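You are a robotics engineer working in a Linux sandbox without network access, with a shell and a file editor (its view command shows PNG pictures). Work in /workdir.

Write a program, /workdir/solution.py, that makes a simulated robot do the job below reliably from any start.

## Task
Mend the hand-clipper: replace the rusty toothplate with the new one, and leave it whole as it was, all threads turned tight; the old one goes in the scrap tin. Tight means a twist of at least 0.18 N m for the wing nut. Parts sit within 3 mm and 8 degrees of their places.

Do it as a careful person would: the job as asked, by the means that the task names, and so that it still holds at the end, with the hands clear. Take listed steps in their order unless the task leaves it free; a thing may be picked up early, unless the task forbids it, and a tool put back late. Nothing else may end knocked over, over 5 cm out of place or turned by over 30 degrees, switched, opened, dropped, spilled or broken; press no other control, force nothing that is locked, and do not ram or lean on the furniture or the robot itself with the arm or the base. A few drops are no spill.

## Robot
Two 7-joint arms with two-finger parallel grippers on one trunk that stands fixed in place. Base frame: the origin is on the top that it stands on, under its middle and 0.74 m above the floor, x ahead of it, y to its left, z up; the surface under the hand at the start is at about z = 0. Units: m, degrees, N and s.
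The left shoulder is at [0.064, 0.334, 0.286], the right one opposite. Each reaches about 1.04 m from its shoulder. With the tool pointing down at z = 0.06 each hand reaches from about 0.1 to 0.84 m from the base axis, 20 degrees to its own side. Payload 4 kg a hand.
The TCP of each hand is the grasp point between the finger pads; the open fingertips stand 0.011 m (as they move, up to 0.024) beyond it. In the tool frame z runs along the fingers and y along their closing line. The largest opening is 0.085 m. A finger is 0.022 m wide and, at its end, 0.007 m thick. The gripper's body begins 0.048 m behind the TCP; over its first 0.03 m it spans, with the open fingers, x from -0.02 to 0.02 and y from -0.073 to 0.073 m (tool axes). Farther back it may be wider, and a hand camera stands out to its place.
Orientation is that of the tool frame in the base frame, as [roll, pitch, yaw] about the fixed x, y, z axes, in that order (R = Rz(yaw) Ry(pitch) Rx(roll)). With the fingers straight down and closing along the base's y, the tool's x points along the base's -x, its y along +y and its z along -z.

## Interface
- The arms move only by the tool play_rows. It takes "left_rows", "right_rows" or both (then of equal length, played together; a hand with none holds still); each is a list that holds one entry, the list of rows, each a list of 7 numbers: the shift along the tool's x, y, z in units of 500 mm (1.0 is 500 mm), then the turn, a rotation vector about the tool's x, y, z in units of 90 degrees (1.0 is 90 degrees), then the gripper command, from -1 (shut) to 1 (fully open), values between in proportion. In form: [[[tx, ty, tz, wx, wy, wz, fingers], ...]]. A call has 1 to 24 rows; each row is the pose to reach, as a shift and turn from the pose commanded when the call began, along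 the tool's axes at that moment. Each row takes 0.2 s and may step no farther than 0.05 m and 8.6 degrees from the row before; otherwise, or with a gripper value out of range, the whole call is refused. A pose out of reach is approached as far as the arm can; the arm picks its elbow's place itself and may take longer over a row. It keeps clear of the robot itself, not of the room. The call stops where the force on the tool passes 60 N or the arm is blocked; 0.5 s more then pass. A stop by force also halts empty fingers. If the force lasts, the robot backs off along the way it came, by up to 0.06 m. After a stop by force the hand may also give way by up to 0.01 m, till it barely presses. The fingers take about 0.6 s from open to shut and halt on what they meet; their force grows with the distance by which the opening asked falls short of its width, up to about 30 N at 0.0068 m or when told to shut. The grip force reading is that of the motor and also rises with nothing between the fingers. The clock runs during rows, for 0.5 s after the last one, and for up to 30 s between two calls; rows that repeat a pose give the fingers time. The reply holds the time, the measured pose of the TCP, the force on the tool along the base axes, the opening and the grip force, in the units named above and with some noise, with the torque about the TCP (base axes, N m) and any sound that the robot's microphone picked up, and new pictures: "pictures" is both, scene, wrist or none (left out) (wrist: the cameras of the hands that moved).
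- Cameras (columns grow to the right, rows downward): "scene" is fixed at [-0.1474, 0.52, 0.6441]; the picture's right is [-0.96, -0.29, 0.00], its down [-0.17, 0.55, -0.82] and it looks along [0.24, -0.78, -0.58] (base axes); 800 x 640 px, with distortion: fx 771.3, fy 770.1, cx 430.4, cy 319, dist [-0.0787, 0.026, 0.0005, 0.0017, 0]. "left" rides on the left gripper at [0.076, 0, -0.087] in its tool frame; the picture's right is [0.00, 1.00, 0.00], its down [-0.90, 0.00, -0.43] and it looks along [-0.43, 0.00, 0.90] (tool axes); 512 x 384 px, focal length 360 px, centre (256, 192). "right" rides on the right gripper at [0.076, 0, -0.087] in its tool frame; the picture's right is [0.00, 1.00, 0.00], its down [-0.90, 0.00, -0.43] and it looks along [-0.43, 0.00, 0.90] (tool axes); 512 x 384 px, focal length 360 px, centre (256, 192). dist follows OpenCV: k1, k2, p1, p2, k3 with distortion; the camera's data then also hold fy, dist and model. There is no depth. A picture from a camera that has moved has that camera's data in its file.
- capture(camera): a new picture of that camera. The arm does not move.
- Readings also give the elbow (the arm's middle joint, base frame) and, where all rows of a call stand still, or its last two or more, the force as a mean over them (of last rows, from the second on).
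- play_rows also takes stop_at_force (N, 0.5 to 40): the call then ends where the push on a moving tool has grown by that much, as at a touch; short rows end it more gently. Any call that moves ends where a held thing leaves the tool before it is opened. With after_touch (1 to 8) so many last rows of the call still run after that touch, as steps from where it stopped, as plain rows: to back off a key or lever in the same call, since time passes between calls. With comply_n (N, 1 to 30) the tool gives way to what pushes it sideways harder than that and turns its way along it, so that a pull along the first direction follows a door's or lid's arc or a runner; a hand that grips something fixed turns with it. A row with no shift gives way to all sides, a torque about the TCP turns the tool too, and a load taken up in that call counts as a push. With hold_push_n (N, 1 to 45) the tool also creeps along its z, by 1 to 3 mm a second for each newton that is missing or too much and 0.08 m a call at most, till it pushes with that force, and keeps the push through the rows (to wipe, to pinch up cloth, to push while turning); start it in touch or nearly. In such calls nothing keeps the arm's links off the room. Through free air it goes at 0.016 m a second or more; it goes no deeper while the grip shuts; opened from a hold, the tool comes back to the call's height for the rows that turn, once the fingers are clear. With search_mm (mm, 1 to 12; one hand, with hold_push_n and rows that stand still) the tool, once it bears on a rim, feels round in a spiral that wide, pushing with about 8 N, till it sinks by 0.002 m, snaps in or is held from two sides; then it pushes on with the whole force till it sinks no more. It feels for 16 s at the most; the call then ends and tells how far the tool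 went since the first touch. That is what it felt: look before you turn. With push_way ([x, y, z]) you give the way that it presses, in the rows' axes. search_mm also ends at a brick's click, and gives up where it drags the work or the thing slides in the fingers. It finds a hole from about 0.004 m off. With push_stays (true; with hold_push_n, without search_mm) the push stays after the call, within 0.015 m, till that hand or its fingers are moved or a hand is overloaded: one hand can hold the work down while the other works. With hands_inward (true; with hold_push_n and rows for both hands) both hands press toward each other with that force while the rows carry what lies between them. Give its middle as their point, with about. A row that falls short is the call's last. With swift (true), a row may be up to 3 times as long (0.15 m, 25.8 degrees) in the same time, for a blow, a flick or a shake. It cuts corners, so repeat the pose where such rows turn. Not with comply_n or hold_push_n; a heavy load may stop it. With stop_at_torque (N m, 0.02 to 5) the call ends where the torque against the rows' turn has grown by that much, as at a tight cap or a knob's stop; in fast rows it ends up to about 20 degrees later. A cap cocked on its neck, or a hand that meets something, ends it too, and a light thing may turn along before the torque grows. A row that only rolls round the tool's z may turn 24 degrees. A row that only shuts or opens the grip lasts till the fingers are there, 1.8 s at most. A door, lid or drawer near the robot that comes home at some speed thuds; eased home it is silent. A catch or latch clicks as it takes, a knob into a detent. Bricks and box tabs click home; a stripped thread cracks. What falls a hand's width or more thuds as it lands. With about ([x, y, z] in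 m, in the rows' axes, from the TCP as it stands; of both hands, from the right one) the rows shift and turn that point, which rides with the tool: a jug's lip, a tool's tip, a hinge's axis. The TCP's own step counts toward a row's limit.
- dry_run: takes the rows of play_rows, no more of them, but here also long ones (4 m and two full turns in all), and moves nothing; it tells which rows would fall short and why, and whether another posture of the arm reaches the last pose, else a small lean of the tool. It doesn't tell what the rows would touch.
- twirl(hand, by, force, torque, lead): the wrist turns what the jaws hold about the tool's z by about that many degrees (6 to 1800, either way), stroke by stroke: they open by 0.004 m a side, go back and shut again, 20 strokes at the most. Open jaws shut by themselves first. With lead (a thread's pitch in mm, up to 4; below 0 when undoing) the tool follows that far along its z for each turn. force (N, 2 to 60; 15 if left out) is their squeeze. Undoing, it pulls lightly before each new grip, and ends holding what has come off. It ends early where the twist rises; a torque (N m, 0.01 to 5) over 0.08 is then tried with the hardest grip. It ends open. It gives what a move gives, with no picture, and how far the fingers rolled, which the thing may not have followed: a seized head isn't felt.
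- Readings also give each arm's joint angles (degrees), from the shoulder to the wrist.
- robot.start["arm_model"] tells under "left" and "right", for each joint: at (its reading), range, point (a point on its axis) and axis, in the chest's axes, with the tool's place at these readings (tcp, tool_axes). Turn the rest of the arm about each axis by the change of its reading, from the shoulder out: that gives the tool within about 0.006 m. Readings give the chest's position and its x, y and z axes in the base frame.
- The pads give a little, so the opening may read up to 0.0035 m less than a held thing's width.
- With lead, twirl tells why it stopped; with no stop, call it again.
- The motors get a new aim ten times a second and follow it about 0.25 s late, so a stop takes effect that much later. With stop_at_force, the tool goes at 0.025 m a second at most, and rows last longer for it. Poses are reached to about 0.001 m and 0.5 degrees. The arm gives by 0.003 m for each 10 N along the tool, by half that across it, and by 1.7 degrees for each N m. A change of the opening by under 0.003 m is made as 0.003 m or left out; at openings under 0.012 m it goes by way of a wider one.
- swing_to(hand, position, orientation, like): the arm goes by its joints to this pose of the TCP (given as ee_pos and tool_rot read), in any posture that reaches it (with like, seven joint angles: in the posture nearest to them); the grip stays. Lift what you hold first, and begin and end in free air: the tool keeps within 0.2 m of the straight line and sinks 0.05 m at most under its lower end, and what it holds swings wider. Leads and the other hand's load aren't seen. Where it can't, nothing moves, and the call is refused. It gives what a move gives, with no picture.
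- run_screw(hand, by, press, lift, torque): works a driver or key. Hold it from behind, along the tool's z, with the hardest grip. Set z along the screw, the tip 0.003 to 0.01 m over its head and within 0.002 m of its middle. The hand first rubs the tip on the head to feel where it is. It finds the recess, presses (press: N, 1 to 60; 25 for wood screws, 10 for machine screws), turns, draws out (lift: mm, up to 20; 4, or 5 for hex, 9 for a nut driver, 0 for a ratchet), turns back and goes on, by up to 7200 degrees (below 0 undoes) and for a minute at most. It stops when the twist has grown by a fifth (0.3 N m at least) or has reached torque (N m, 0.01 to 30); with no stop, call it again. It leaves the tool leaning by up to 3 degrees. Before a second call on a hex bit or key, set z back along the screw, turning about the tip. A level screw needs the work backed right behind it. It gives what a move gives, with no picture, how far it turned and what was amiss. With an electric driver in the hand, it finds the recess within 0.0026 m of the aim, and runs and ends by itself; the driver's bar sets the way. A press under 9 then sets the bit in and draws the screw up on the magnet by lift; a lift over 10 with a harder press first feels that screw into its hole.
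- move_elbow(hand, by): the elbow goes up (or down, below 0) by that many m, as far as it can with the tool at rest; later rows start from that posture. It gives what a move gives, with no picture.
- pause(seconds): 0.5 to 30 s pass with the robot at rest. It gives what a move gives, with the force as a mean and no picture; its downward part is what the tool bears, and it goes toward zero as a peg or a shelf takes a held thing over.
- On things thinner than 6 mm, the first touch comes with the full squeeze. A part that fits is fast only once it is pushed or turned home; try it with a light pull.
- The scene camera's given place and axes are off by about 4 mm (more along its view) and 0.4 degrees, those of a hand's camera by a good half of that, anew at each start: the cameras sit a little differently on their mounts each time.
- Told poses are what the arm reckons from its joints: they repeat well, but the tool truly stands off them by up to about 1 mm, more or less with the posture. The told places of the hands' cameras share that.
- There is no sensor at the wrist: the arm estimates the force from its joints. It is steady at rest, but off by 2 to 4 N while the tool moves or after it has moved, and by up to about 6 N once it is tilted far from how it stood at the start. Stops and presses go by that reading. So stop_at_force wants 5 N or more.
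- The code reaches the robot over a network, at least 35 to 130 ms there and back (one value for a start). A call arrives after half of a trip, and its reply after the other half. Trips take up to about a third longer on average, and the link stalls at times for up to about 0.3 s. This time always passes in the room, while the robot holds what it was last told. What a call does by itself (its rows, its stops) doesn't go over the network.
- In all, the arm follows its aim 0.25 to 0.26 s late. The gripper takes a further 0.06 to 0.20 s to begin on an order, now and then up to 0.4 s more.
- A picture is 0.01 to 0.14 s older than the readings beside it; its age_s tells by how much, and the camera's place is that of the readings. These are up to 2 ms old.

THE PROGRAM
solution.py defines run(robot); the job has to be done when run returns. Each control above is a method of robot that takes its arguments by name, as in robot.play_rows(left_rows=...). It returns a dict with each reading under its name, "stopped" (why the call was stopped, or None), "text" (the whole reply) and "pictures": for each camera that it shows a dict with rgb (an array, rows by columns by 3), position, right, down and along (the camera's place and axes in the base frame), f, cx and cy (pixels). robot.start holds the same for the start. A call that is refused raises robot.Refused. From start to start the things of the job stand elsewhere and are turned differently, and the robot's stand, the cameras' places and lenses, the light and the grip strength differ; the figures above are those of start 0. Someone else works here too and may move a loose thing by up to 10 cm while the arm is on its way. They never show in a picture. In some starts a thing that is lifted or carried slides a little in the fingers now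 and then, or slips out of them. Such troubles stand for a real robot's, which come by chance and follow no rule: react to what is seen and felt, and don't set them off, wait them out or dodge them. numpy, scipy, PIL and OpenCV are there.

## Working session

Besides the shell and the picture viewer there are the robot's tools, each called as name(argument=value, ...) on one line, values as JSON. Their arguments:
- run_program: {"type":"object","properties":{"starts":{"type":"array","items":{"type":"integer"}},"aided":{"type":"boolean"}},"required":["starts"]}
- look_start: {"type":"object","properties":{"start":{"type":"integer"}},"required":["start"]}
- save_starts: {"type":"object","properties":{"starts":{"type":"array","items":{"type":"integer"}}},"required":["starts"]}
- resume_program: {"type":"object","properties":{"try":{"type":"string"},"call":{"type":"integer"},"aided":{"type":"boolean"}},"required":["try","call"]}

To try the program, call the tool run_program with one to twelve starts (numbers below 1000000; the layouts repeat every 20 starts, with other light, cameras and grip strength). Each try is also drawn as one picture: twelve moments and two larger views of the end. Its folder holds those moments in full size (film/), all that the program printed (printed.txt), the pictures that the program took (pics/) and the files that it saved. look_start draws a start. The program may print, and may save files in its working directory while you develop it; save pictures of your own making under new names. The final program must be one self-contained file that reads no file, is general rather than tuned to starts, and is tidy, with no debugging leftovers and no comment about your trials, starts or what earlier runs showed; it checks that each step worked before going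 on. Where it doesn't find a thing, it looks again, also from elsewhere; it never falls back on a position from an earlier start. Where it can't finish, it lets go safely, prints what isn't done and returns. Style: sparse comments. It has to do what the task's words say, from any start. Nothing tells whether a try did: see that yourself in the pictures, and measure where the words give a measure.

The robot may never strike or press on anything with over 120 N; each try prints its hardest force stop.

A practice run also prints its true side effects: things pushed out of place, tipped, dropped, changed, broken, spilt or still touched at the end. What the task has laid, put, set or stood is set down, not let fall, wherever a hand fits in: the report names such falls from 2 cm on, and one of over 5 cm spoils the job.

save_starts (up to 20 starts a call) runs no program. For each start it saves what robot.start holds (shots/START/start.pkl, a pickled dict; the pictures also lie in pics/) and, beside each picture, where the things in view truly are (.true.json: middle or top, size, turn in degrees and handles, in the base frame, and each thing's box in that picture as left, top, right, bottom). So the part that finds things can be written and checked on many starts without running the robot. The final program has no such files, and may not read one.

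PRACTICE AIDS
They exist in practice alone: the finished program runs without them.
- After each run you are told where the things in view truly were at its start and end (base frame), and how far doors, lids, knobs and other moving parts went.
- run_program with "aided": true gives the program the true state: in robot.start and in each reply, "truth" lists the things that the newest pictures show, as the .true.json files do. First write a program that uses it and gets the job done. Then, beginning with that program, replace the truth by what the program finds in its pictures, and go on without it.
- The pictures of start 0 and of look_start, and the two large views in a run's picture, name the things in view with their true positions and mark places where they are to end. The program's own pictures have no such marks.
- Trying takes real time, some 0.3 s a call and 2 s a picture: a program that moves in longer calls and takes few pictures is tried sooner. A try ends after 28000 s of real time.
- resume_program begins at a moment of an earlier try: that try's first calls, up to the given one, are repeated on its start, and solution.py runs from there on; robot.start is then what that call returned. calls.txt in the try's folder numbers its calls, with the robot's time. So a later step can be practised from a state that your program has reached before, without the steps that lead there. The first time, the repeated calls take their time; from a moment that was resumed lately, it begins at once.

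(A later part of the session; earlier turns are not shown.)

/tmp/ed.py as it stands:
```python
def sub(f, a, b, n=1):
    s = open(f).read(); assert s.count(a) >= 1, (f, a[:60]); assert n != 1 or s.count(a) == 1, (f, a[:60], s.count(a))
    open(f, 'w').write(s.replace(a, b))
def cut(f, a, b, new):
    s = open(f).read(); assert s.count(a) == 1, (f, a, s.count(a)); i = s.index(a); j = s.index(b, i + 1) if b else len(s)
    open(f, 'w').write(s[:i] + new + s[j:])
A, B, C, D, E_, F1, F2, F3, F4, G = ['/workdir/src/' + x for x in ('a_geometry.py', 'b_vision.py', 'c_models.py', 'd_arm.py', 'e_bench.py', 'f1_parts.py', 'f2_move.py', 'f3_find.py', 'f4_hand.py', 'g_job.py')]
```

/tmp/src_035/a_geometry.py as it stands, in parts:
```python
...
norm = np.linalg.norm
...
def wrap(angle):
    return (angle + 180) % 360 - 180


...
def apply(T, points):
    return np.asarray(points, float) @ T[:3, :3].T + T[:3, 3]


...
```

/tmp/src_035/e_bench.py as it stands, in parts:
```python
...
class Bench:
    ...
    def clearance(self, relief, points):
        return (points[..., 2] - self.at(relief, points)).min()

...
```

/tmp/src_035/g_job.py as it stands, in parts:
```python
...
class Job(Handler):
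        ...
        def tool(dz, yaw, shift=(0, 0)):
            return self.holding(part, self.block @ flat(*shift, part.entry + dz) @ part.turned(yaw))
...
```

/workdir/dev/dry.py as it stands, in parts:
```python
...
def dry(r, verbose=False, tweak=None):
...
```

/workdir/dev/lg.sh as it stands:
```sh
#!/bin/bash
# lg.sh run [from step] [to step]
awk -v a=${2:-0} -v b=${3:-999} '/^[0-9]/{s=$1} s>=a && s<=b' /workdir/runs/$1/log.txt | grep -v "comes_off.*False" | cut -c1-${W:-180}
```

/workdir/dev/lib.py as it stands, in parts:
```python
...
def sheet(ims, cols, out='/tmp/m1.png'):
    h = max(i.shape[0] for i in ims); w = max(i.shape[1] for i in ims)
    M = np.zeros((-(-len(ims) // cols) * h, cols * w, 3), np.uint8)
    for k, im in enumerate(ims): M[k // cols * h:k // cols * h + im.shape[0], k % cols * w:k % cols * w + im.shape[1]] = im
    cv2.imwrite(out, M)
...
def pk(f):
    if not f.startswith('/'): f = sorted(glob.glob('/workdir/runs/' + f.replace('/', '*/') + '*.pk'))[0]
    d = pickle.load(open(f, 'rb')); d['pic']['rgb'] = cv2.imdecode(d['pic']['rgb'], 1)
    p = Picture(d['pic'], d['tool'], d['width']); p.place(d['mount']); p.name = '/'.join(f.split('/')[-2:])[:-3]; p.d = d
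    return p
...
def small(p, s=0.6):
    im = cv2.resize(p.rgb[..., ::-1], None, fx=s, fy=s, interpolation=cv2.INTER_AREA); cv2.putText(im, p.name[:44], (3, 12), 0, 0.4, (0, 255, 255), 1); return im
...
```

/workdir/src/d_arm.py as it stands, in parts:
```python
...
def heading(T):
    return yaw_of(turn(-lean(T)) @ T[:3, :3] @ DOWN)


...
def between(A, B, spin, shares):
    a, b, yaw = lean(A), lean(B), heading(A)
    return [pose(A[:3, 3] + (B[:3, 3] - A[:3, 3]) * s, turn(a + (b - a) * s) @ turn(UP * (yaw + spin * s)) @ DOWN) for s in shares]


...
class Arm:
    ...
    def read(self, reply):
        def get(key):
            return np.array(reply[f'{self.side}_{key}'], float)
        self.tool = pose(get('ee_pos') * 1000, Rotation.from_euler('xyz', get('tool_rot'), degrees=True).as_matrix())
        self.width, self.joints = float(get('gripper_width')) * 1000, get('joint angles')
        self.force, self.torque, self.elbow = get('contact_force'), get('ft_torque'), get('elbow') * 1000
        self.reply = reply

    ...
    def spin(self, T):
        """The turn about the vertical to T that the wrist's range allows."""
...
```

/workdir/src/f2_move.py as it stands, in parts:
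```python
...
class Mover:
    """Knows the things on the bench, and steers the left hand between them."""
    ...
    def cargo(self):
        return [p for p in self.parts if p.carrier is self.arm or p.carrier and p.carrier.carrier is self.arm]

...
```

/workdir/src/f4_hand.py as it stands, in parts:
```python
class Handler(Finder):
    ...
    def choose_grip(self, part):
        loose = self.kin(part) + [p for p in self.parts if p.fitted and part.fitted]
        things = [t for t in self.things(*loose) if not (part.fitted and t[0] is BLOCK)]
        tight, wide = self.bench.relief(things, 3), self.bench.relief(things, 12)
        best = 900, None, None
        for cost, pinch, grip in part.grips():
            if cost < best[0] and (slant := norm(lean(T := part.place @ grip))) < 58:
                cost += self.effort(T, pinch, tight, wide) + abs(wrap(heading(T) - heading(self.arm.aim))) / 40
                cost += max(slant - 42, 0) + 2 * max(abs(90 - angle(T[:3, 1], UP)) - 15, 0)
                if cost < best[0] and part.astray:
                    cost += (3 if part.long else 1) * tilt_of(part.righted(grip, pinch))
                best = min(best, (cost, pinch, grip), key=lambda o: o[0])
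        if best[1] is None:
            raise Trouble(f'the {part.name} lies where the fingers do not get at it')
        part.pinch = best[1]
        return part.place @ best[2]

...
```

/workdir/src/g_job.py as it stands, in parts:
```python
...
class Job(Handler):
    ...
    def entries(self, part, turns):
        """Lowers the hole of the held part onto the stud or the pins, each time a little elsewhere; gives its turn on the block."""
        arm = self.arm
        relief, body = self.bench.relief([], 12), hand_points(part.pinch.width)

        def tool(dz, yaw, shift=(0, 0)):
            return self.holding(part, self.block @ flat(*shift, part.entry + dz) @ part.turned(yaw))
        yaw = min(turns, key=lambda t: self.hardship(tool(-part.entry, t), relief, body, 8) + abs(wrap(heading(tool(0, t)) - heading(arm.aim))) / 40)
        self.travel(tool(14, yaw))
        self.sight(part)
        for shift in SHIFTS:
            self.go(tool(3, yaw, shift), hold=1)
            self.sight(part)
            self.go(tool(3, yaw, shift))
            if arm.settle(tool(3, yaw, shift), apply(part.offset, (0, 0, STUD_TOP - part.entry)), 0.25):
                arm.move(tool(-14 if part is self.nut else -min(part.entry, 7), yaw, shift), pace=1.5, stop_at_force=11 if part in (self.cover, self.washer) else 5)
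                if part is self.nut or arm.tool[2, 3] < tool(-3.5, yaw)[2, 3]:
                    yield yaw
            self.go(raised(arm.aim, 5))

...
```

```bash
cd /workdir; cat > /tmp/t.py <<'E'
import sys; sys.argv=sys.argv[:1]
exec(open('/workdir/dev/dry.py').read())
real=Mover.carry
def c(self, route, T, relief, body):
    n=len(self.path); a=self.arm.aim; real(self, route, T, relief, body); p=[a]+self.path[n:]
    dense=[P for A,B in zip(p[1:],p[2:]) for P in between(A,B,wrap(heading(B)-heading(A)),np.linspace(0,1,4))]
    print(self.cargo()[0].name[:8], 'step %.0f'%max(norm((A-B)[:3,3]) for A,B in zip(p,p[1:])), 'gap %.0f'%min(self.bench.clearance(relief,apply(P,body)) for P in dense), 'top %.0f'%route[0][2,3], [round(P[2,3]) for P in p])
Mover.carry=c
for r in ('035_start71','035_start62'): dry(r)
E
python /tmp/t.py
```

```text
wing nut step 37 gap 11 top 125 [111, 119, 119, 119, 103, 73, 60, 57]
washer step 39 gap 11 top 122 [108, 118, 118, 118, 88, 70, 56]
head cov step 30 gap 10 top 120 [106, 120, 120, 120, 103, 83, 67, 62]
finger l step 36 gap 11 top 122 [108, 118, 118, 118, 91, 77, 77, 77, 77, 70, 70, 59, 56]
thumb ha step 39 gap 11 top 122 [108, 118, 118, 118, 117, 87, 77, 76, 70, 69, 64, 64, 64, 64, 59, 56]
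rusty to step 38 gap -10 top 124 [75, 99, 122, 122, 92, 75, 75, 75, 75, 75, 94, 124, 124]
rusty to step 30 gap 15 top 124 [124, 124, 94, 64, 64, 64]
new toot step 37 gap -23 top 127 [42, 63, 63, 63, 74, 74, 74, 74, 78, 79, 85, 87, 117, 122, 122, 85]
thumb ha step 39 gap 14 top 118 [38, 59, 64, 64, 64, 64, 69, 70, 76, 77, 87, 117, 118, 118, 118, 118]
finger l step 36 gap 14 top 118 [38, 59, 70, 70, 77, 77, 77, 77, 91, 118, 118, 118, 118]
head cov step 32 gap 14 top 130 [44, 67, 83, 103, 124, 124, 124, 116]
washer step 38 gap 14 top 118 [38, 76, 101, 118, 118, 118, 118]
wing nut step 37 gap 14 top 119 [39, 60, 73, 103, 119, 119, 119, 119]
035_start71 steps 26 troubles 0 gap 42 pick up the finger lever | top [119, 118, 120, 118, 118, 122, 118, 118, 124, 138, 130] strain 14 cpu 21
wing nut step 37 gap 11 top 124 [110, 119, 119, 119, 103, 94, 94, 57]
washer step 35 gap 10 top 164 [108, 118, 118, 124, 144, 154, 160, 160, 160, 125, 91, 56]
head cov step 37 gap 11 top 162 [106, 124, 124, 124, 124, 116, 134, 144, 162, 162, 162, 134, 98, 62]
finger l step 39 gap 11 top 178 [108, 118, 118, 118, 107, 130, 158, 175, 178, 178, 178, 149, 119, 89, 62, 62, 62, 62, 59, 59, 59, 59, 59, 59, 59, 59, 59, 59, 59, 59, 62, 62, 62, 62, 62, 62, 62, 62, 62, 62, 62, 59, 59, 59, 59, 59, 64, 64, 64, 64, 64, 64, 64, 64, 62, 62, 62, 62, 62, 62, 62, 62, 62, 59, 59, 59, 56]
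thumb ha step 38 gap 8 top 164 [108, 118, 118, 118, 118, 115, 86, 108, 138, 164, 164, 164, 150, 120, 90, 62, 62, 62, 59, 59, 59, 59, 59, 59, 59, 56]
rusty to step 38 gap -10 top 125 [75, 99, 122, 122, 92, 75, 75, 75, 75, 95, 125, 125]
rusty to step 30 gap 15 top 125 [125, 125, 95, 65, 65, 65]
new toot step 25 gap 11 top 62 [44, 62, 62, 62, 62, 62, 62, 62, 62, 62, 62, 62, 62, 62, 62]
new toot step 37 gap -23 top 127 [42, 63, 63, 63, 63, 63, 63, 63, 63, 68, 68, 68, 68, 68, 68, 68, 68, 68, 74, 78, 92, 122, 122, 85]
thumb ha step 38 gap 12 top 174 [38, 59, 59, 59, 59, 59, 59, 59, 62, 62, 62, 90, 120, 150, 168, 168, 168, 138, 108, 86, 115, 118, 118, 118, 118, 118]
finger l step 39 gap 9 top 174 [38, 59, 59, 59, 62, 62, 62, 62, 89, 119, 149, 174, 174, 174, 174, 158, 130, 107, 118, 118, 118, 118]
head cov step 38 gap 14 top 130 [44, 65, 65, 70, 70, 86, 116, 116, 124, 124, 124, 124, 116]
washer step 37 gap 14 top 118 [38, 59, 59, 71, 101, 102, 118, 118, 118, 118, 118, 118, 118, 118, 118, 118, 118, 118, 118, 118, 118, 118, 118, 118, 118, 118, 118, 118, 118, 118, 118, 118, 118, 118, 118, 118, 118, 118, 118, 118, 118, 118, 118, 118, 118, 118, 118, 118, 118, 118, 118, 118, 118]
wing nut step 21 gap 14 top 119 [39, 60, 60, 60, 60, 60, 69, 69, 71, 71, 72, 92, 101, 103, 103, 108, 108, 117, 117, 119, 119, 119, 119, 119, 119, 119]
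035_start62 steps 28 troubles 0 gap 18 lay the washer aside | top [119, 160, 162, 178, 164, 62, 122, 168, 174, 124, 138, 130] strain 53 cpu 13
```

```bash
cd /workdir; cat > /tmp/t.py <<'E'
exec(open('/tmp/ed.py').read())
sub(G, "abs(wrap(heading(tool(0, t)) - heading(arm.aim))) / 40", "abs(arm.spin(tool(0, t))) / 40")
sub(F4, "abs(wrap(heading(T) - heading(self.arm.aim))) / 40", "abs(self.arm.spin(T)) / 40")
E
python /tmp/t.py; python dev/dry.py 035_start62 035_start68 035_start69 035_start60; dev/build.sh -
```

```text
035_start62 steps 28 troubles 0 gap 18 lay the washer aside | top [119, 160, 162, 178, 164, 62, 122, 168, 174, 158, 138, 130] strain 53 cpu 13
035_start68 steps 28 troubles 0 gap 43 take off the rusty toothplate | top [119, 118, 120, 118, 149, 158, 122, 146, 118, 124, 138, 130] strain 10 cpu 16
035_start69 steps 28 troubles 0 gap 40 pick up the head cover | top [119, 118, 120, 118, 118, 158, 122, 118, 118, 124, 138, 130] strain 14 cpu 13
035_start60 steps 26 troubles 0 gap 48 lay the washer aside | top [119, 118, 120, 118, 118, 122, 118, 118, 124, 138, 130] strain 15 cpu 23
```

run_program(starts=[80,81,82,83,84,85,86,88,89,90,91,99], aided=true)

```text
start 80: the program ran to its end; ended at 661 s after 387 calls; force stops 0; side effects: none; picture: runs/037_start80/film.png
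truly, at the start (base frame, m): new toothplate middle [0.013, -0.177, 0.007], turned 26.0 degrees; thumb handle middle [0.172, -0.229, 0.044], turned 0.0 degrees; finger lever middle [0.203, -0.224, 0.047], turned 0.0 degrees; head cover middle [0.19, -0.166, 0.051], turned 0.0 degrees; brass washer middle [0.19, -0.165, 0.066], turned 0.0 degrees; wing nut middle [0.19, -0.165, 0.079], turned 0.0 degrees; rusty toothplate middle [0.19, -0.143, 0.042], turned 0.0 degrees; scrap tin top [0.165, 0.03, 0.004], turned 38.0 degrees; clipper leaflet middle [0.451, -0.205, 0.133], turned -101.0 degrees
truly, at the end (base frame, m): new toothplate middle [0.189, -0.143, 0.042], turned 0.0 degrees; thumb handle middle [0.172, -0.23, 0.043], turned 0.0 degrees; finger lever middle [0.202, -0.225, 0.047], turned -1.0 degrees; head cover middle [0.284, -0.009, 0.011], turned 0.0 degrees; clipper leaflet middle [0.451, -0.205, 0.133], turned -101.0 degrees; brass thumb nut middle [0.01, -0.465, 0.007], turned -89.0 degrees
   SLIP at [298.2 -17.8  63.4] t 479.0
put on the finger lever: it slipped out of the fingers
pick up the spring: the spring lies where the fingers do not get at it
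pick up the spring: the spring lies where the fingers do not get at it
pick up the spring: the spring lies where the fingers do not get at it
pick up the spring: the spring lies where the fingers do not get at it
pick up the spring: the spring lies where the fingers do not get at it
stopped at 30

start 81: the program ran to its end; ended at 703 s after 419 calls; force stops 0; side effects: none; picture: runs/037_start81/film.png
truly, at the start (base frame, m): new toothplate middle [0.169, -0.034, 0.007], turned 75.0 degrees; thumb handle middle [0.272, -0.229, 0.044], turned 0.0 degrees; finger lever middle [0.303, -0.224, 0.047], turned 0.0 degrees; head cover middle [0.29, -0.166, 0.051], turned 0.0 degrees; brass washer middle [0.29, -0.165, 0.066], turned 0.0 degrees; wing nut middle [0.29, -0.165, 0.079], turned 0.0 degrees; rusty toothplate middle [0.29, -0.143, 0.042], turned 0.0 degrees; scrap tin top [0.292, 0.005, 0.004], turned -91.0 degrees; clipper leaflet middle [0.516, -0.16, 0.133], turned -82.0 degrees; scrap tin middle [0.292, 0.005, 0.012], turned -91.0 degrees
truly, at the end (base frame, m): new toothplate middle [0.29, -0.143, 0.042], turned -1.0 degrees; thumb handle middle [0.273, -0.229, 0.044], turned 0.0 degrees; finger lever middle [0.303, -0.223, 0.047], turned 0.0 degrees; head cover middle [0.29, -0.166, 0.051], turned 0.0 degrees; brass washer middle [0.29, -0.164, 0.065], turned -9.0 degrees; wing nut middle [0.29, -0.165, 0.079], turned 103.0 degrees; rusty toothplate middle [0.293, 0.003, 0.011], turned 0.0 degrees; scrap tin top [0.292, 0.005, 0.004], turned -91.0 degrees; clipper leaflet middle [0.516, -0.16, 0.133], turned -82.0 degrees; scrap tin middle [0.292, 0.005, 0.012], turned -91.0 degrees
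The clipper is mended.
steps 28

start 82: the program ran to its end; ended at 960 s after 594 calls; force stops 0; side effects: none; picture: runs/037_start82/film.png
truly, at the start (base frame, m): new toothplate middle [0.06, 0.218, 0.007], turned 164.0 degrees; thumb handle middle [0.122, -0.129, 0.044], turned 0.0 degrees; finger lever middle [0.153, -0.124, 0.047], turned 0.0 degrees; coil spring middle [0.14, -0.085, 0.05], turned 0.0 degrees; head cover middle [0.14, -0.066, 0.051], turned 0.0 degrees; brass washer middle [0.14, -0.065, 0.066], turned 0.0 degrees; wing nut middle [0.14, -0.065, 0.079], turned 0.0 degrees; rusty toothplate middle [0.14, -0.043, 0.042], turned 0.0 degrees; scrap tin top [0.189, 0.138, 0.004], turned -82.0 degrees; clipper leaflet middle [0.308, -0.239, 0.133], turned -91.0 degrees; scrap tin middle [0.189, 0.138, 0.012], turned -82.0 degrees
truly, at the end (base frame, m): thumb handle middle [0.123, -0.13, 0.044], turned 0.0 degrees; finger lever middle [0.153, -0.123, 0.047], turned -1.0 degrees; head cover middle [0.14, -0.067, 0.051], turned 0.0 degrees; brass washer middle [0.14, -0.066, 0.065], turned -65.0 degrees; wing nut middle [0.14, -0.065, 0.079], turned 108.0 degrees; rusty toothplate middle [0.188, 0.138, 0.011], turned 0.0 degrees; scrap tin top [0.189, 0.138, 0.004], turned -82.0 degrees; clipper leaflet middle [0.308, -0.239, 0.133], turned -91.0 degrees; scrap tin middle [0.189, 0.138, 0.012], turned -82.0 degrees; brass thumb nut middle [-0.04, -0.365, 0.007], turned -89.0 degrees
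    short [ 58.  210.9  32.4] t 421.4 ['left hand out of reach, approached as far as the arm can: row 1 (row 1: joint 4 at its end (1 is at the shoulder); short by 0.003 m and 1.0 degrees)']
put on the thumb handle: the thumb handle does not go home
pick up the head cover: the head cover is not where it was
The clipper is mended.
steps 35

start 83: the program ran to its end; ended at 685 s after 429 calls; force stops 0; side effects: none; picture: runs/037_start83/film.png
truly, at the start (base frame, m): new toothplate middle [0.363, -0.113, 0.007], turned -128.0 degrees; thumb handle middle [0.272, -0.279, 0.044], turned 0.0 degrees; finger lever middle [0.303, -0.274, 0.047], turned 0.0 degrees; head cover middle [0.29, -0.216, 0.051], turned 0.0 degrees; brass washer middle [0.29, -0.215, 0.066], turned 0.0 degrees; wing nut middle [0.29, -0.215, 0.079], turned 0.0 degrees; rusty toothplate middle [0.29, -0.193, 0.042], turned 0.0 degrees; scrap tin top [0.279, 0.019, 0.004], turned 121.0 degrees; clipper leaflet middle [0.591, -0.24, 0.133], turned -94.0 degrees; scrap tin middle [0.279, 0.019, 0.012], turned 121.0 degrees
truly, at the end (base frame, m): new toothplate middle [0.29, -0.192, 0.042], turned 0.0 degrees; thumb handle middle [0.272, -0.28, 0.044], turned 1.0 degrees; finger lever middle [0.303, -0.273, 0.047], turned 0.0 degrees; head cover middle [0.29, -0.216, 0.051], turned 0.0 degrees; brass washer middle [0.29, -0.215, 0.065], turned -9.0 degrees; wing nut middle [0.29, -0.215, 0.079], turned 46.0 degrees; rusty toothplate middle [0.281, 0.02, 0.011], turned 0.0 degrees; scrap tin top [0.279, 0.019, 0.004], turned 121.0 degrees; clipper leaflet middle [0.591, -0.24, 0.133], turned -94.0 degrees; scrap tin middle [0.279, 0.019, 0.012], turned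 121.0 degrees; brass thumb nut middle [0.11, -0.515, 0.007], turned -89.0 degrees
The clipper is mended.
steps 28

start 84: the program ran to its end; ended at 718 s after 470 calls; force stops 0; side effects: none; picture: runs/037_start84/film.png
truly, at the start (base frame, m): new toothplate middle [0.148, -0.025, 0.007], turned -39.0 degrees; thumb handle middle [0.222, -0.179, 0.044], turned 0.0 degrees; finger lever middle [0.253, -0.174, 0.047], turned 0.0 degrees; head cover middle [0.24, -0.116, 0.051], turned 0.0 degrees; brass washer middle [0.24, -0.115, 0.066], turned 0.0 degrees; wing nut middle [0.24, -0.115, 0.079], turned 0.0 degrees; rusty toothplate middle [0.24, -0.093, 0.042], turned 0.0 degrees; scrap tin top [0.27, 0.155, 0.004], turned -90.0 degrees; clipper leaflet middle [0.425, -0.278, 0.133], turned -93.0 degrees; scrap tin middle [0.27, 0.155, 0.012], turned -90.0 degrees
truly, at the end (base frame, m): new toothplate middle [0.24, -0.093, 0.042], turned -1.0 degrees; thumb handle middle [0.222, -0.18, 0.044], turned 0.0 degrees; finger lever middle [0.252, -0.174, 0.047], turned 0.0 degrees; head cover middle [0.24, -0.117, 0.051], turned 0.0 degrees; brass washer middle [0.24, -0.116, 0.065], turned -9.0 degrees; wing nut middle [0.24, -0.115, 0.079], turned 108.0 degrees; rusty toothplate middle [0.267, 0.152, 0.011], turned 0.0 degrees; scrap tin top [0.27, 0.155, 0.004], turned -90.0 degrees; clipper leaflet middle [0.425, -0.278, 0.133], turned -93.0 degrees; scrap tin middle [0.27, 0.155, 0.012], turned -90.0 degrees
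   SLIP at [200.9 -68.8  92.8] t 354.2
put on the new toothplate: it slipped out of the fingers
The clipper is mended.
steps 33

start 85: the program ran to its end; ended at 411 s after 236 calls; force stops 0; side effects: none; picture: runs/037_start85/film.png
truly, at the start (base frame, m): new toothplate middle [0.134, -0.136, 0.007], turned -31.0 degrees; thumb handle middle [0.222, -0.229, 0.044], turned 0.0 degrees; finger lever middle [0.253, -0.224, 0.047], turned 0.0 degrees; head cover middle [0.24, -0.166, 0.051], turned 0.0 degrees; brass washer middle [0.24, -0.165, 0.066], turned 0.0 degrees; wing nut middle [0.24, -0.165, 0.079], turned 0.0 degrees; rusty toothplate middle [0.24, -0.143, 0.042], turned 0.0 degrees; scrap tin top [0.221, 0.109, 0.004], turned 144.0 degrees; clipper leaflet middle [0.524, -0.203, 0.133], turned -94.0 degrees
truly, at the end (base frame, m): new toothplate middle [0.134, -0.136, 0.007], turned -31.0 degrees; thumb handle middle [0.222, -0.229, 0.043], turned 0.0 degrees; finger lever middle [0.315, -0.096, 0.005], turned 8.0 degrees; coil spring middle [0.198, -0.073, 0.006], turned 10.0 degrees; head cover middle [0.37, -0.152, 0.011], turned 2.0 degrees; brass washer middle [0.14, -0.213, 0.004], turned 0.0 degrees; wing nut middle [0.236, -0.057, 0.01], turned -180.0 degrees; rusty toothplate middle [0.24, -0.143, 0.042], turned 0.0 degrees; scrap tin top [0.221, 0.109, 0.004], turned 144.0 degrees; scrap tin middle [0.221, 0.109, 0.012], turned 144.0 degrees; clamp disc middle [0.29, 0.38, 0.008], turned -90.0 degrees; clipper leaflet middle [0.524, -0.203, 0.133], turned -94.0 degrees
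   SLIP at [ 357.  -150.2   61.3] t 256.9
lay the head cover aside: it slipped out of the fingers
   SLIP at [310.6 -66.9  64.3] t 314.9
lay the finger lever aside: it slipped out of the fingers
find the spring: the spring is not to be seen
stopped at 12

start 86: the program ran to its end; ended at 715 s after 440 calls; force stops 0; side effects: none; picture: runs/037_start86/film.png
truly, at the start (base frame, m): new toothplate middle [0.185, -0.056, 0.007], turned -154.0 degrees; thumb handle middle [0.272, -0.179, 0.044], turned 0.0 degrees; finger lever middle [0.303, -0.174, 0.047], turned 0.0 degrees; head cover middle [0.29, -0.116, 0.051], turned 0.0 degrees; brass washer middle [0.29, -0.115, 0.066], turned 0.0 degrees; wing nut middle [0.29, -0.115, 0.079], turned 0.0 degrees; rusty toothplate middle [0.29, -0.093, 0.042], turned 0.0 degrees; scrap tin top [0.338, 0.079, 0.004], turned 38.0 degrees; clipper leaflet middle [0.499, -0.223, 0.133], turned -92.0 degrees; scrap tin middle [0.338, 0.079, 0.012], turned 38.0 degrees
truly, at the end (base frame, m): new toothplate middle [0.29, -0.093, 0.042], turned 0.0 degrees; thumb handle middle [0.271, -0.179, 0.044], turned 0.0 degrees; finger lever middle [0.302, -0.175, 0.047], turned 0.0 degrees; head cover middle [0.291, -0.117, 0.051], turned 0.0 degrees; brass washer middle [0.29, -0.115, 0.065], turned -13.0 degrees; wing nut middle [0.29, -0.115, 0.079], turned 80.0 degrees; rusty toothplate middle [0.339, 0.079, 0.011], turned -1.0 degrees; scrap tin top [0.338, 0.079, 0.004], turned 38.0 degrees; clipper leaflet middle [0.499, -0.223, 0.133], turned -92.0 degrees; scrap tin middle [0.338, 0.079, 0.012], turned 38.0 degrees
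The clipper is mended.
steps 28

start 88: the program ran to its end; ended at 747 s after 464 calls; force stops 0; side effects: none; picture: runs/037_start88/film.png
truly, at the start (base frame, m): new toothplate middle [0.094, 0.042, 0.007], turned 97.0 degrees; thumb handle middle [0.222, -0.179, 0.044], turned 0.0 degrees; finger lever middle [0.253, -0.174, 0.047], turned 0.0 degrees; head cover middle [0.24, -0.116, 0.051], turned 0.0 degrees; brass washer middle [0.24, -0.115, 0.066], turned 0.0 degrees; wing nut middle [0.24, -0.115, 0.079], turned 0.0 degrees; rusty toothplate middle [0.24, -0.093, 0.042], turned 0.0 degrees; scrap tin top [0.252, 0.082, 0.004], turned -92.0 degrees; clipper leaflet middle [0.445, -0.246, 0.133], turned -96.0 degrees; scrap tin middle [0.252, 0.082, 0.012], turned -92.0 degrees
truly, at the end (base frame, m): new toothplate middle [0.24, -0.093, 0.042], turned -2.0 degrees; thumb handle middle [0.223, -0.18, 0.044], turned 1.0 degrees; finger lever middle [0.253, -0.174, 0.047], turned 0.0 degrees; head cover middle [0.24, -0.117, 0.051], turned 0.0 degrees; brass washer middle [0.24, -0.116, 0.065], turned -20.0 degrees; wing nut middle [0.24, -0.115, 0.079], turned 17.0 degrees; rusty toothplate middle [0.251, 0.081, 0.011], turned 0.0 degrees; scrap tin top [0.252, 0.082, 0.004], turned -92.0 degrees; clipper leaflet middle [0.445, -0.246, 0.133], turned -96.0 degrees; scrap tin middle [0.252, 0.082, 0.012], turned -92.0 degrees
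The clipper is mended.
steps 30

start 89: the program ran to its end; ended at 778 s after 498 calls; force stops 0; side effects: none; picture: runs/037_start89/film.png
truly, at the start (base frame, m): new toothplate middle [0.072, -0.059, 0.007], turned 75.0 degrees; thumb handle middle [0.284, -0.111, 0.044], turned 45.0 degrees; finger lever middle [0.302, -0.085, 0.047], turned 45.0 degrees; coil spring middle [0.265, -0.068, 0.05], turned 45.0 degrees; head cover middle [0.252, -0.054, 0.051], turned 45.0 degrees; brass washer middle [0.251, -0.053, 0.066], turned 45.0 degrees; wing nut middle [0.251, -0.053, 0.079], turned 45.0 degrees; rusty toothplate middle [0.236, -0.038, 0.042], turned 45.0 degrees; scrap tin top [0.221, 0.072, 0.004], turned -10.0 degrees; clipper leaflet middle [0.462, 0.129, 0.133], turned -42.0 degrees; scrap tin middle [0.221, 0.072, 0.012], turned -10.0 degrees
truly, at the end (base frame, m): new toothplate middle [0.236, -0.038, 0.042], turned 45.0 degrees; thumb handle middle [0.285, -0.111, 0.044], turned 46.0 degrees; finger lever middle [0.302, -0.086, 0.047], turned 45.0 degrees; coil spring middle [0.266, -0.067, 0.05], turned 45.0 degrees; head cover middle [0.252, -0.054, 0.051], turned 45.0 degrees; brass washer middle [0.251, -0.054, 0.065], turned 48.0 degrees; wing nut middle [0.251, -0.053, 0.079], turned -45.0 degrees; rusty toothplate middle [0.222, 0.073, 0.011], turned 65.0 degrees; scrap tin top [0.221, 0.072, 0.004], turned -10.0 degrees; scrap tin middle [0.221, 0.072, 0.012], turned -10.0 degrees; clipper leaflet middle [0.462, 0.129, 0.133], turned -42.0 degrees
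pick up the wing nut: the wing nut is not where it was
The clipper is mended.
steps 34

start 90: the program ran to its end; ended at 646 s after 280 calls; force stops 0; side effects: none; picture: runs/037_start90/film.png
truly, at the start (base frame, m): new toothplate middle [0.049, 0.157, 0.007], turned -25.0 degrees; thumb handle middle [0.122, -0.079, 0.044], turned 0.0 degrees; finger lever middle [0.153, -0.074, 0.047], turned 0.0 degrees; head cover middle [0.14, -0.016, 0.051], turned 0.0 degrees; brass washer middle [0.14, -0.015, 0.066], turned 0.0 degrees; wing nut middle [0.14, -0.015, 0.079], turned 0.0 degrees; rusty toothplate middle [0.14, 0.007, 0.042], turned 0.0 degrees; scrap tin top [0.198, 0.152, 0.004], turned -37.0 degrees; clipper leaflet middle [0.445, -0.134, 0.133], turned -93.0 degrees; scrap tin middle [0.198, 0.152, 0.012], turned -37.0 degrees
truly, at the end (base frame, m): new toothplate middle [0.049, 0.157, 0.007], turned -25.0 degrees; thumb handle middle [0.122, -0.079, 0.043], turned 0.0 degrees; finger lever middle [0.221, -0.127, 0.005], turned 7.0 degrees; head cover middle [0.266, -0.093, 0.011], turned 5.0 degrees; brass washer middle [0.249, 0.039, 0.004], turned 8.0 degrees; wing nut middle [0.316, -0.024, 0.01], turned 43.0 degrees; rusty toothplate middle [0.14, 0.007, 0.042], turned 0.0 degrees; scrap tin top [0.198, 0.152, 0.004], turned -37.0 degrees; clipper leaflet middle [0.445, -0.134, 0.133], turned -93.0 degrees; scrap tin middle [0.198, 0.152, 0.012], turned -37.0 degrees; brass thumb nut middle [-0.04, -0.315, 0.007], turned -89.0 degrees
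    blocked [377.3  38.5 391.6] t 16.5 ['stopped in row 7 (left hand): the arm was blocked; the commanded pose is now the measured one']
   SLIP at [ 202.6 -151.2   81.5] t 301.5
lay the finger lever aside: it slipped out of the fingers
pick up the finger lever: the fingers met something beside the finger lever
pick up the finger lever: the fingers met something beside the finger lever
pick up the finger lever: the fingers met something beside the finger lever
pick up the finger lever: the fingers met something beside the finger lever
pick up the finger lever: the fingers met something beside the finger lever
stopped at 20

start 91: the program ran to its end; ended at 672 s after 419 calls; force stops 0; side effects: none; picture: runs/037_start91/film.png
truly, at the start (base frame, m): new toothplate middle [0.168, -0.099, 0.007], turned 103.0 degrees; thumb handle middle [0.222, -0.279, 0.044], turned 0.0 degrees; finger lever middle [0.253, -0.274, 0.047], turned 0.0 degrees; head cover middle [0.24, -0.216, 0.051], turned 0.0 degrees; brass washer middle [0.24, -0.215, 0.066], turned 0.0 degrees; wing nut middle [0.24, -0.215, 0.079], turned 0.0 degrees; rusty toothplate middle [0.24, -0.193, 0.042], turned 0.0 degrees; scrap tin top [0.248, 0.017, 0.004], turned 151.0 degrees; clipper leaflet middle [0.536, -0.256, 0.133], turned -86.0 degrees; scrap tin middle [0.248, 0.017, 0.012], turned 151.0 degrees
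truly, at the end (base frame, m): new toothplate middle [0.24, -0.193, 0.042], turned 0.0 degrees; thumb handle middle [0.222, -0.28, 0.044], turned 0.0 degrees; finger lever middle [0.252, -0.275, 0.047], turned -1.0 degrees; head cover middle [0.239, -0.217, 0.051], turned 0.0 degrees; brass washer middle [0.241, -0.216, 0.065], turned -7.0 degrees; wing nut middle [0.24, -0.215, 0.079], turned 83.0 degrees; rusty toothplate middle [0.248, 0.016, 0.011], turned 0.0 degrees; scrap tin top [0.248, 0.017, 0.004], turned 151.0 degrees; clipper leaflet middle [0.536, -0.256, 0.133], turned -86.0 degrees; scrap tin middle [0.248, 0.017, 0.012], turned 151.0 degrees; brass thumb nut middle [0.06, -0.515, 0.007], turned -89.0 degrees
The clipper is mended.
steps 28

start 99: the program ran to its end; ended at 798 s after 497 calls; force stops 0; side effects: none; picture: runs/037_start99/film.png
truly, at the start (base frame, m): new toothplate middle [0.129, -0.015, 0.007], turned 58.0 degrees; thumb handle middle [0.122, -0.179, 0.044], turned 0.0 degrees; finger lever middle [0.153, -0.174, 0.047], turned 0.0 degrees; head cover middle [0.14, -0.116, 0.051], turned 0.0 degrees; brass washer middle [0.14, -0.115, 0.066], turned 0.0 degrees; wing nut middle [0.14, -0.115, 0.079], turned 0.0 degrees; rusty toothplate middle [0.14, -0.093, 0.042], turned 0.0 degrees; scrap tin top [0.129, 0.155, 0.004], turned -56.0 degrees; clipper leaflet middle [0.386, -0.095, 0.133], turned -104.0 degrees
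truly, at the end (base frame, m): new toothplate middle [0.14, -0.094, 0.042], turned 2.0 degrees; thumb handle middle [0.122, -0.18, 0.044], turned 1.0 degrees; finger lever middle [0.153, -0.174, 0.047], turned 0.0 degrees; head cover middle [0.14, -0.117, 0.051], turned 0.0 degrees; brass washer middle [0.14, -0.115, 0.065], turned 6.0 degrees; wing nut middle [0.14, -0.115, 0.079], turned 63.0 degrees; rusty toothplate middle [0.129, 0.154, 0.011], turned 20.0 degrees; scrap tin top [0.129, 0.155, 0.004], turned -56.0 degrees; clipper leaflet middle [0.386, -0.095, 0.133], turned -104.0 degrees; scrap tin middle [0.129, 0.155, 0.012], turned -56.0 degrees; brass thumb nut middle [-0.04, -0.415, 0.007], turned -89.0 degrees
The clipper is mended.
steps 30
```

```bash
cd /workdir; W=250 dev/lg.sh 037_start80 22 26; echo; W=250 dev/lg.sh 037_start85 9 14; echo;  W=250 dev/lg.sh 037_start90 8 17
```

```text
22 lay the finger lever aside | call 338 t 604 cpu 174
   t605 parking #71 finger lever (295.6 72.0 -30.5 y8.2 t0.1) w9.9 (298.7 120.9 -41.5 y8.6 t0.0)  
      regard #72 finger lever still 0.59 slid 0.63 d [-0.06 -0.01  0.11] [-0.15 -0.63 -0.02]  true-est [-0.6  1.3 -0.7] tilt 0
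      play {'stop_at_force': 5} touch at [334.5  53.3  28.3] goal [334.28  53.67  21.47] F [0.3 0.7 2.1] tq [-0.22  0.21 -0.12] q7 -148.0 []
   t611 set_down #72 finger lever (298.7 120.9 -41.5 y8.6 t0.0) w20.1 None  
   t612 spot #73 finger lever (299.3 120.3 -41.5 y8.3 t0.0) w20.1 True  score 0.60
23 pick up the finger lever | call 346 t 612 cpu 175
   t616 spot #74 finger lever (299.2 120.4 -41.5 y8.2 t0.0) w84.7 True  score 0.59
   t623 pick #75 finger lever (299.2 120.7 -29.7 y8.4 t0.1) w9.5 None  score 0.48
24 put on the finger lever | call 355 t 623 cpu 175
      block 0.71 [ 0.53 -0.15] 0.07
      regard #76 finger lever still 0.54 slid 0.55 d [-0.09 -0.07  0.16] [-0.03 -0.42  0.18]  true-est [-0.9  2.  -0.2] tilt 0
      block 0.70 [0.05 0.02] 0.04
      regard #77 finger lever still 0.53 slid 0.54 d [-0.07 -0.05  0.14] [-0.1  -0.45  0.18]  true-est [-0.2  2.   0.3] tilt 0
      play {'stop_at_force': 5} None at [ 207.  -213.8   96.7] goal [ 207.62 -214.15   97.21] F [0.2 0.3 1. ] tq [-0.07  0.01 -0.05] q7 -167.5 []
      play {'stop_at_force': 8} None at [ 207.1 -214.2   70.6] goal [ 207.62 -214.15   70.71] F [ 0.9  0.8 -0.2] tq [-0.13  0.12 -0.05] q7 -164.5 []
      play {'stop_at_force': 5} touch at [ 207.1 -214.2   67.6] goal [ 207.62 -214.15   65.71] F [-0.2  2.1  2. ] tq [-0.27  0.11  0.05] q7 -164.4 []
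   t640 press #77  w9.5 -0.11  
   t644 spot #78 finger lever (189.5 -166.4 -0.0 y-0.1 t0.0) w84.7 True  score 0.53
25 pick up the spring | call 372 t 644 cpu 176
   TROUBLE Trouble('the spring lies where the fingers do not get at it') call 373 at (207.8 -214.1 117.6 y107.3 t179.9) py", line 1185, in choose_grip
      play {'stop_at_force': 20} None at [ 207.8 -214.2  135.5] goal [ 207.62 -214.15  135.  ] F [-0.1  0.5  0.7] tq [ 0.08  0.15 -0.22] q7 -168.2 []
26 pick up the spring | call 375 t 648 cpu 177
   TROUBLE Trouble('the spring lies where the fingers do not get at it') call 376 at (207.8 -214.2 135.3 y107.3 t179.9) py", line 1185, in choose_grip
      play {'stop_at_force': 20} None at [ 207.7 -214.1  135.2] goal [ 207.62 -214.15  135.  ] F [0.3 1.4 0.2] tq [-0.2   0.39 -0.1 ] q7 -173.6 []

9 lay the finger lever aside | call 161 t 310 cpu 36
   t312 parking #29 finger lever (239.3 -165.3 40.7 y0.5 t0.2) w9.6 (319.2 51.5 -41.5 y0.1 t0.0)  
   TROUBLE Slipped('it slipped out of the fingers') call 163 at (310.6 -66.9 64.3 y-162.0 t179.9) olution.py", line 561, in play
      play {'stop_at_force': 20} None at [310.6 -66.9 124. ] goal [310.6 -66.9 124.3] F [0.3 0.6 0.3] tq [ 0.07 -0.25 -0.16] q7 -152.8 []
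   truth [('finger lever', [0.315, -0.096, 0.005], 8.0, 0, [0.0, 0.01]), ('coil spring', [0.198, -0.073, 0.006], 10.0, 115, [-0.002, 0.014])]
10 find the finger lever | call 166 t 319 cpu 37
      discern #34 finger lever [304.57 -62.9    8.  ] 100.16195977802212 score 0.61 cpu 5 [314.92 -97.05   5.45] yaw 8 tilt 0 ([0.315, -0.096, 0.005], 8.0, 0, [0.0, 0.01])
   t328 spot #34 spring (294.1 -39.9 -41.5 y8.1 t0.0) w85.1 False  score 0.24
   t328 spot #34 spring (294.1 -39.9 -41.5 y8.1 t0.0) w85.1 False  score 0.22
   t328 spot #34 spring (294.1 -39.9 -41.5 y8.1 t0.0) w85.1 False  score 0.12
   t328 recover #34 finger lever (294.1 -39.9 -41.5 y8.1 t0.0) w85.1 None   fitted False astray False
11 find the spring | call 175 t 328 cpu 43
      discern #38 spring [200.15 -72.96   8.  ] 27.92478239662084 score 0.38 cpu 3 [198.94 -72.59   6.83] yaw 11 tilt 21 ([0.198, -0.073, 0.006], 10.0, 115, [-0.002, 0.014])
      discern #41 spring [296.94 -60.22   9.  ] 130 score 0.39 cpu 2 [198.13 -71.9    4.33] yaw 95 tilt 144 ([0.198, -0.073, 0.006], 10.0, 115, [-0.002, 0.014])
      discern #52 spring [200.06 -72.29   8.  ] 27.92478239662084 score 0.35 cpu 1 [198.81 -72.54   6.58] yaw 10 tilt 24 ([0.198, -0.073, 0.006], 10.0, 115, [-0.002, 0.014])
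      discern #55 spring [ 240.8  -210.03   30.  ] 130 score 0.00 cpu 0 ([0.198, -0.073, 0.006], 10.0, 115, [-0.002, 0.014])
      discern #58 spring [219.25 109.54  -0.  ] 80 score 0.00 cpu 0 ([0.198, -0.073, 0.006], 10.0, 115, [-0.002, 0.014])
   TROUBLE Trouble('the spring is not to be seen') call 234 at (234.8 124.4 115.9 y-78.8 t179.7) ion.py", line 1138, in recover
      play {'stop_at_force': 20} None at [233.7 124.5 135. ] goal [234.   124.29 135.  ] F [1.8 0.6 1.2] tq [ 0.   -0.01 -0.29] q7 -88.7 []

8 lay the finger lever aside | call 147 t 294 cpu 40
      askew False elbow off 76 roll off -18 [ 57.6  31.6 -26.  109.7  19.5  43.3 157.7] (157.5 -64.3 107.8 y-72.2 t179.7)
   t296 parking #26 finger lever (139.2 -16.3 40.0 y0.7 t0.1) w9.6 (271.4 -174.8 -41.5 y-89.4 t0.0)  
   TROUBLE Slipped('it slipped out of the fingers') call 149 at (202.6 -151.2 81.5 y43.1 t179.6) olution.py", line 561, in play
      play {'stop_at_force': 20} None at [ 202.9 -151.4  135.1] goal [ 202.6 -151.2  135. ] F [ 0.9  1.3 -2.4] tq [-0.04  0.1   0.  ] q7 12.0 []
   truth [('finger lever', [0.221, -0.127, 0.005], 7.0, 180, [0.0, 0.01]), ('coil spring', [0.282, -0.122, 0.006], 139.0, 115, [-0.002, 0.014])]
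9 find the finger lever | call 152 t 306 cpu 40
      discern #31 finger lever [ 218.19 -169.18    8.  ] 100.16195977802212 score 0.61 cpu 41 [ 220.81 -126.23    6.11] yaw 109 tilt 177 ([0.221, -0.127, 0.005], 7.0, 180, [0.0, 0.01])
   t316 spot #31 spring (217.3 -187.9 51.8 y109.3 t177.5) w85.2 False  score 0.00
   t316 spot #31 spring (217.3 -187.9 51.8 y109.3 t177.5) w85.2 False  score 0.00
   t316 spot #31 spring (217.3 -187.9 51.8 y109.3 t177.5) w85.2 False  score 0.00
   t316 recover #31 finger lever (217.3 -187.9 51.8 y109.3 t177.5) w85.2 None   fitted False astray True
10 find the spring | call 161 t 316 cpu 82
      discern #35 spring [ 212.91 -166.38    1.93] 130 score 0.30 cpu 2 [ 284.36 -124.76   12.54] yaw -171 tilt 99 ([0.282, -0.122, 0.006], 139.0, 115, [-0.002, 0.014])
      discern #46 spring [ 283.62 -124.6     8.  ] 27.92478239662084 score 0.47 cpu 2 [ 280.38 -121.51    7.01] yaw 142 tilt 86 ([0.282, -0.122, 0.006], 139.0, 115, [-0.002, 0.014])
   t402 recover #46 spring (266.9 -136.9 -44.8 y138.8 t0.0) w85.2 None   fitted False astray False
11 pick up the finger lever | call 201 t 402 cpu 89
   t406 choose_grip #46 finger lever (217.3 -187.9 51.8 y109.3 t177.5) w85.2 (233.6 -62.5 30.2 y-100.5 t169.5)   pinch 9.3 lean [-10.49   0.02   0.  ]
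   t409 spot #47 finger lever (216.9 -189.0 51.8 y109.0 t177.5) w85.2 True  score 0.50
   t409 choose_grip #47 finger lever (216.9 -189.0 51.8 y109.0 t177.5) w85.2 (232.6 -56.0 28.7 y-100.8 t169.5)   pinch 9.3 lean [-10.49   0.09   0.  ]
      play {'stop_at_force': 8} touch at [234.4 -55.7  44.9] goal [232.58 -55.99  28.74] F [0.  2.5 0.7] tq [-0.07 -0.07 -0.08] q7 -124.8 []
   TROUBLE Trouble('the fingers met something beside the finger lever') call 207 at (233.3 -55.8 75.1 y-100.6 t169.5) on.py", line 1196, in approach
      play {'stop_at_force': 20} None at [233.5 -56.  134.4] goal [233.1 -55.9 135. ] F [-0.1  0.9 -0.5] tq [-0.01  0.01 -0.09] q7 -136.9 []
12 find the finger lever | call 209 t 418 cpu 91
      discern #51 finger lever [ 221.89 -145.17    8.  ] 100.16195977802212 score 0.60 cpu 74 [ 220.78 -126.96    6.08] yaw -18 tilt 179 ([0.221, -0.127, 0.005], 7.0, 180, [0.0, 0.01])
   t428 recover #51 finger lever (215.4 -188.2 51.8 y-18.0 t179.2) w85.2 None   fitted False astray True
13 pick up the finger lever | call 218 t 428 cpu 165
   t459 choose_grip #51 finger lever (215.4 -188.2 51.8 y-18.0 t179.2) w85.2 (230.6 -51.5 27.4 y-77.7 t168.8)   pinch 9.3 lean [-10.99  -2.16   0.  ]
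   t464 spot #52 finger lever (215.4 -188.9 51.8 y-18.2 t179.2) w85.2 True  score 0.51
   t464 choose_grip #52 finger lever (215.4 -188.9 51.8 y-18.2 t179.2) w85.2 (231.9 -56.1 28.2 y-78.0 t168.8)   pinch 9.3 lean [-11.    -2.11   0.  ]
      play {'stop_at_force': 8} touch at [232.1 -55.9  43.8] goal [231.87 -56.12  28.19] F [-0.8  2.7  0.9] tq [-0.21 -0.08 -0.12] q7 -125.0 []
   TROUBLE Trouble('the fingers met something beside the finger lever') call 224 at (232.5 -55.6 74.3 y-76.1 t168.7) on.py", line 1196, in approach
      play {'stop_at_force': 20} None at [232.5 -56.1 133.7] goal [231.81 -56.13 133.59] F [1.1 1.1 0.3] tq [ 0.02  0.2  -0.04] q7 -137.5 []
14 find the finger lever | call 226 t 473 cpu 167
      discern #56 finger lever [ 222.12 -143.89    8.  ] 100.16195977802212 score 0.60 cpu 77 [ 220.86 -126.87    6.36] yaw -26 tilt 179 ([0.221, -0.127, 0.005], 7.0, 180, [0.0, 0.01])
   t484 recover #56 finger lever (215.5 -188.2 51.8 y-25.6 t179.1) w85.2 None   fitted False astray True
15 pick up the finger lever | call 235 t 484 cpu 245
   t515 choose_grip #56 finger lever (215.5 -188.2 51.8 y-25.6 t179.1) w85.2 (230.6 -51.4 27.6 y-76.8 t168.9)   pinch 9.3 lean [-10.9   -2.24   0.  ]
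   t521 spot #57 finger lever (214.9 -189.4 51.8 y-26.0 t179.1) w85.2 True  score 0.53
   t521 choose_grip #57 finger lever (214.9 -189.4 51.8 y-26.0 t179.1) w85.2 (231.5 -56.6 28.4 y-77.2 t168.9)   pinch 9.3 lean [-10.91  -2.17   0.  ]
      play {'stop_at_force': 8} touch at [232.1 -56.3  44. ] goal [231.52 -56.6   28.36] F [0.7 1.6 0.4] tq [-0.13 -0.06 -0.04] q7 -123.5 []
   TROUBLE Trouble('the fingers met something beside the finger lever') call 242 at (231.1 -56.1 73.9 y-76.8 t168.7) on.py", line 1196, in approach
      play {'stop_at_force': 20} None at [231.6 -55.5 132.6] goal [231.44 -56.62 134.2 ] F [ 0.9  1.2 -1.1] tq [-0.08  0.03 -0.06] q7 -135.7 []
16 find the finger lever | call 244 t 532 cpu 247
      discern #61 finger lever [ 222.   -145.25    8.  ] 100.16195977802212 score 0.58 cpu 87 [ 220.88 -126.88    6.7 ] yaw 1 tilt 179 ([0.221, -0.127, 0.005], 7.0, 180, [0.0, 0.01])
   t542 recover #61 finger lever (215.7 -188.2 51.8 y1.0 t179.1) w85.2 None   fitted False astray True
17 pick up the finger lever | call 253 t 542 cpu 335
   t573 choose_grip #61 finger lever (215.7 -188.2 51.8 y1.0 t179.1) w85.2 (230.7 -51.4 27.5 y-79.0 t168.9)   pinch 9.3 lean [-10.9   -2.02   0.  ]
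   t579 spot #62 finger lever (215.4 -189.1 51.8 y0.7 t179.1) w85.2 True  score 0.51
   t579 choose_grip #62 finger lever (215.4 -189.1 51.8 y0.7 t179.1) w85.2 (231.9 -56.3 28.3 y-79.3 t168.9)   pinch 9.3 lean [-10.92  -1.96   0.  ]
      play {'stop_at_force': 8} touch at [232.  -56.3  43.8] goal [231.91 -56.29  28.32] F [0.4 3.1 0.7] tq [-0.27 -0.01  0.02] q7 -127.8 []
   TROUBLE Trouble('the fingers met something beside the finger lever') call 261 at (231.7 -55.8 74.3 y-81.3 t168.5) on.py", line 1196, in approach
      play {'stop_at_force': 20} None at [231.6 -55.5 134. ] goal [231.89 -56.29 133.72] F [ 1.7  1.4 -1. ] tq [ 0.03  0.04 -0.11] q7 -139.1 []
```

```bash
cd /workdir; W=250 dev/lg.sh 037_start80 17 22 | grep -v "block\|press\|play"; cat > /tmp/t.py <<'E'
exec(open('/workdir/dev/lib.py').read())
import os
for r in ('037_start80',): print([os.path.basename(f)[:-3] for f in sorted(glob.glob(f'/workdir/runs/{r}/*.pk'))][54:72])
P=[pk(x) for x in ('037_start85/036','037_start85/037','037_start85/038','037_start90/047','037_start90/049','037_start90/050')]
sheet([small(p,0.8) for p in P],3)
E
python /tmp/t.py
```

```text
17 pick up the finger lever | call 257 t 464 cpu 52
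   t467 spot #48 finger lever (317.7 110.3 -41.5 y0.3 t0.0) w85.3 True  score 0.56
   t476 pick #49 finger lever (318.3 111.0 -28.5 y0.3 t0.1) w9.5 None  score 0.49
18 put on the finger lever | call 266 t 476 cpu 53
   truth [('finger lever', [0.317, 0.016, 0.005], 7.0, 0, [0.0, 0.01])]
19 find the finger lever | call 271 t 484 cpu 53
      discern #54 finger lever [311.01  36.89   8.  ] 100.16195977802212 score 0.51 cpu 114 [316.05  14.83   7.53] yaw 7 tilt 2 ([0.317, 0.016, 0.005], 7.0, 0, [0.0, 0.01])
   t494 spot #54 spring (296.0 72.1 -41.5 y7.1 t0.0) w85.3 False  score 0.23
   t494 spot #54 spring (296.0 72.1 -41.5 y7.1 t0.0) w85.3 False  score 0.20
   t494 spot #54 spring (296.0 72.1 -41.5 y7.1 t0.0) w85.3 False  score 0.09
   t494 recover #54 finger lever (296.0 72.1 -41.5 y7.1 t0.0) w85.3 None   fitted False astray False
20 find the spring | call 280 t 494 cpu 168
      discern #58 spring [298.54  51.8    9.  ] 130 score 0.00 cpu 0
      discern #69 spring [200.01 329.36   8.  ] 27.92478239662084 score 0.43 cpu 2 [198.81 329.29   6.22] yaw 33 tilt 123 ([0.199, 0.33, 0.006], 14.0, 102, [-0.001, 0.013])
   t579 recover #69 spring (192.9 348.8 -44.8 y16.5 t0.0) w85.3 None   fitted False astray False
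21 pick up the finger lever | call 323 t 579 cpu 172
   t582 choose_grip #69 finger lever (296.0 72.1 -41.5 y7.1 t0.0) w85.3 (332.1 0.2 25.9 y-63.5 t168.0)   pinch 9.3 lean [10.74  5.36  0.  ]
   t591 spot #70 finger lever (296.6 72.0 -41.5 y7.5 t0.0) w85.3 True  score 0.62
   t604 pick #71 finger lever (295.6 71.9 -30.3 y8.2 t0.1) w9.9 None  score 0.53
22 lay the finger lever aside | call 338 t 604 cpu 174
   t605 parking #71 finger lever (295.6 72.0 -30.5 y8.2 t0.1) w9.9 (298.7 120.9 -41.5 y8.6 t0.0)  
      regard #72 finger lever still 0.59 slid 0.63 d [-0.06 -0.01  0.11] [-0.15 -0.63 -0.02]  true-est [-0.6  1.3 -0.7] tilt 0
   t611 set_down #72 finger lever (298.7 120.9 -41.5 y8.6 t0.0) w20.1 None  
   t612 spot #73 finger lever (299.3 120.3 -41.5 y8.3 t0.0) w20.1 True  score 0.60
['055_view-leads', '056_view-recover', '057_view-recover', '058_view-recover', '059_tour-leads', '060_tour-leads', '061_tour-leads', '062_tour-leads', '063_tour-leads', '064_tour-leads', '065_tour-leads', '066_tour-leads', '067_view-recover', '068_view-recover', '069_view-recover', '070_reach_for-pick', '071_pick-f', '072_set_down-f']
```

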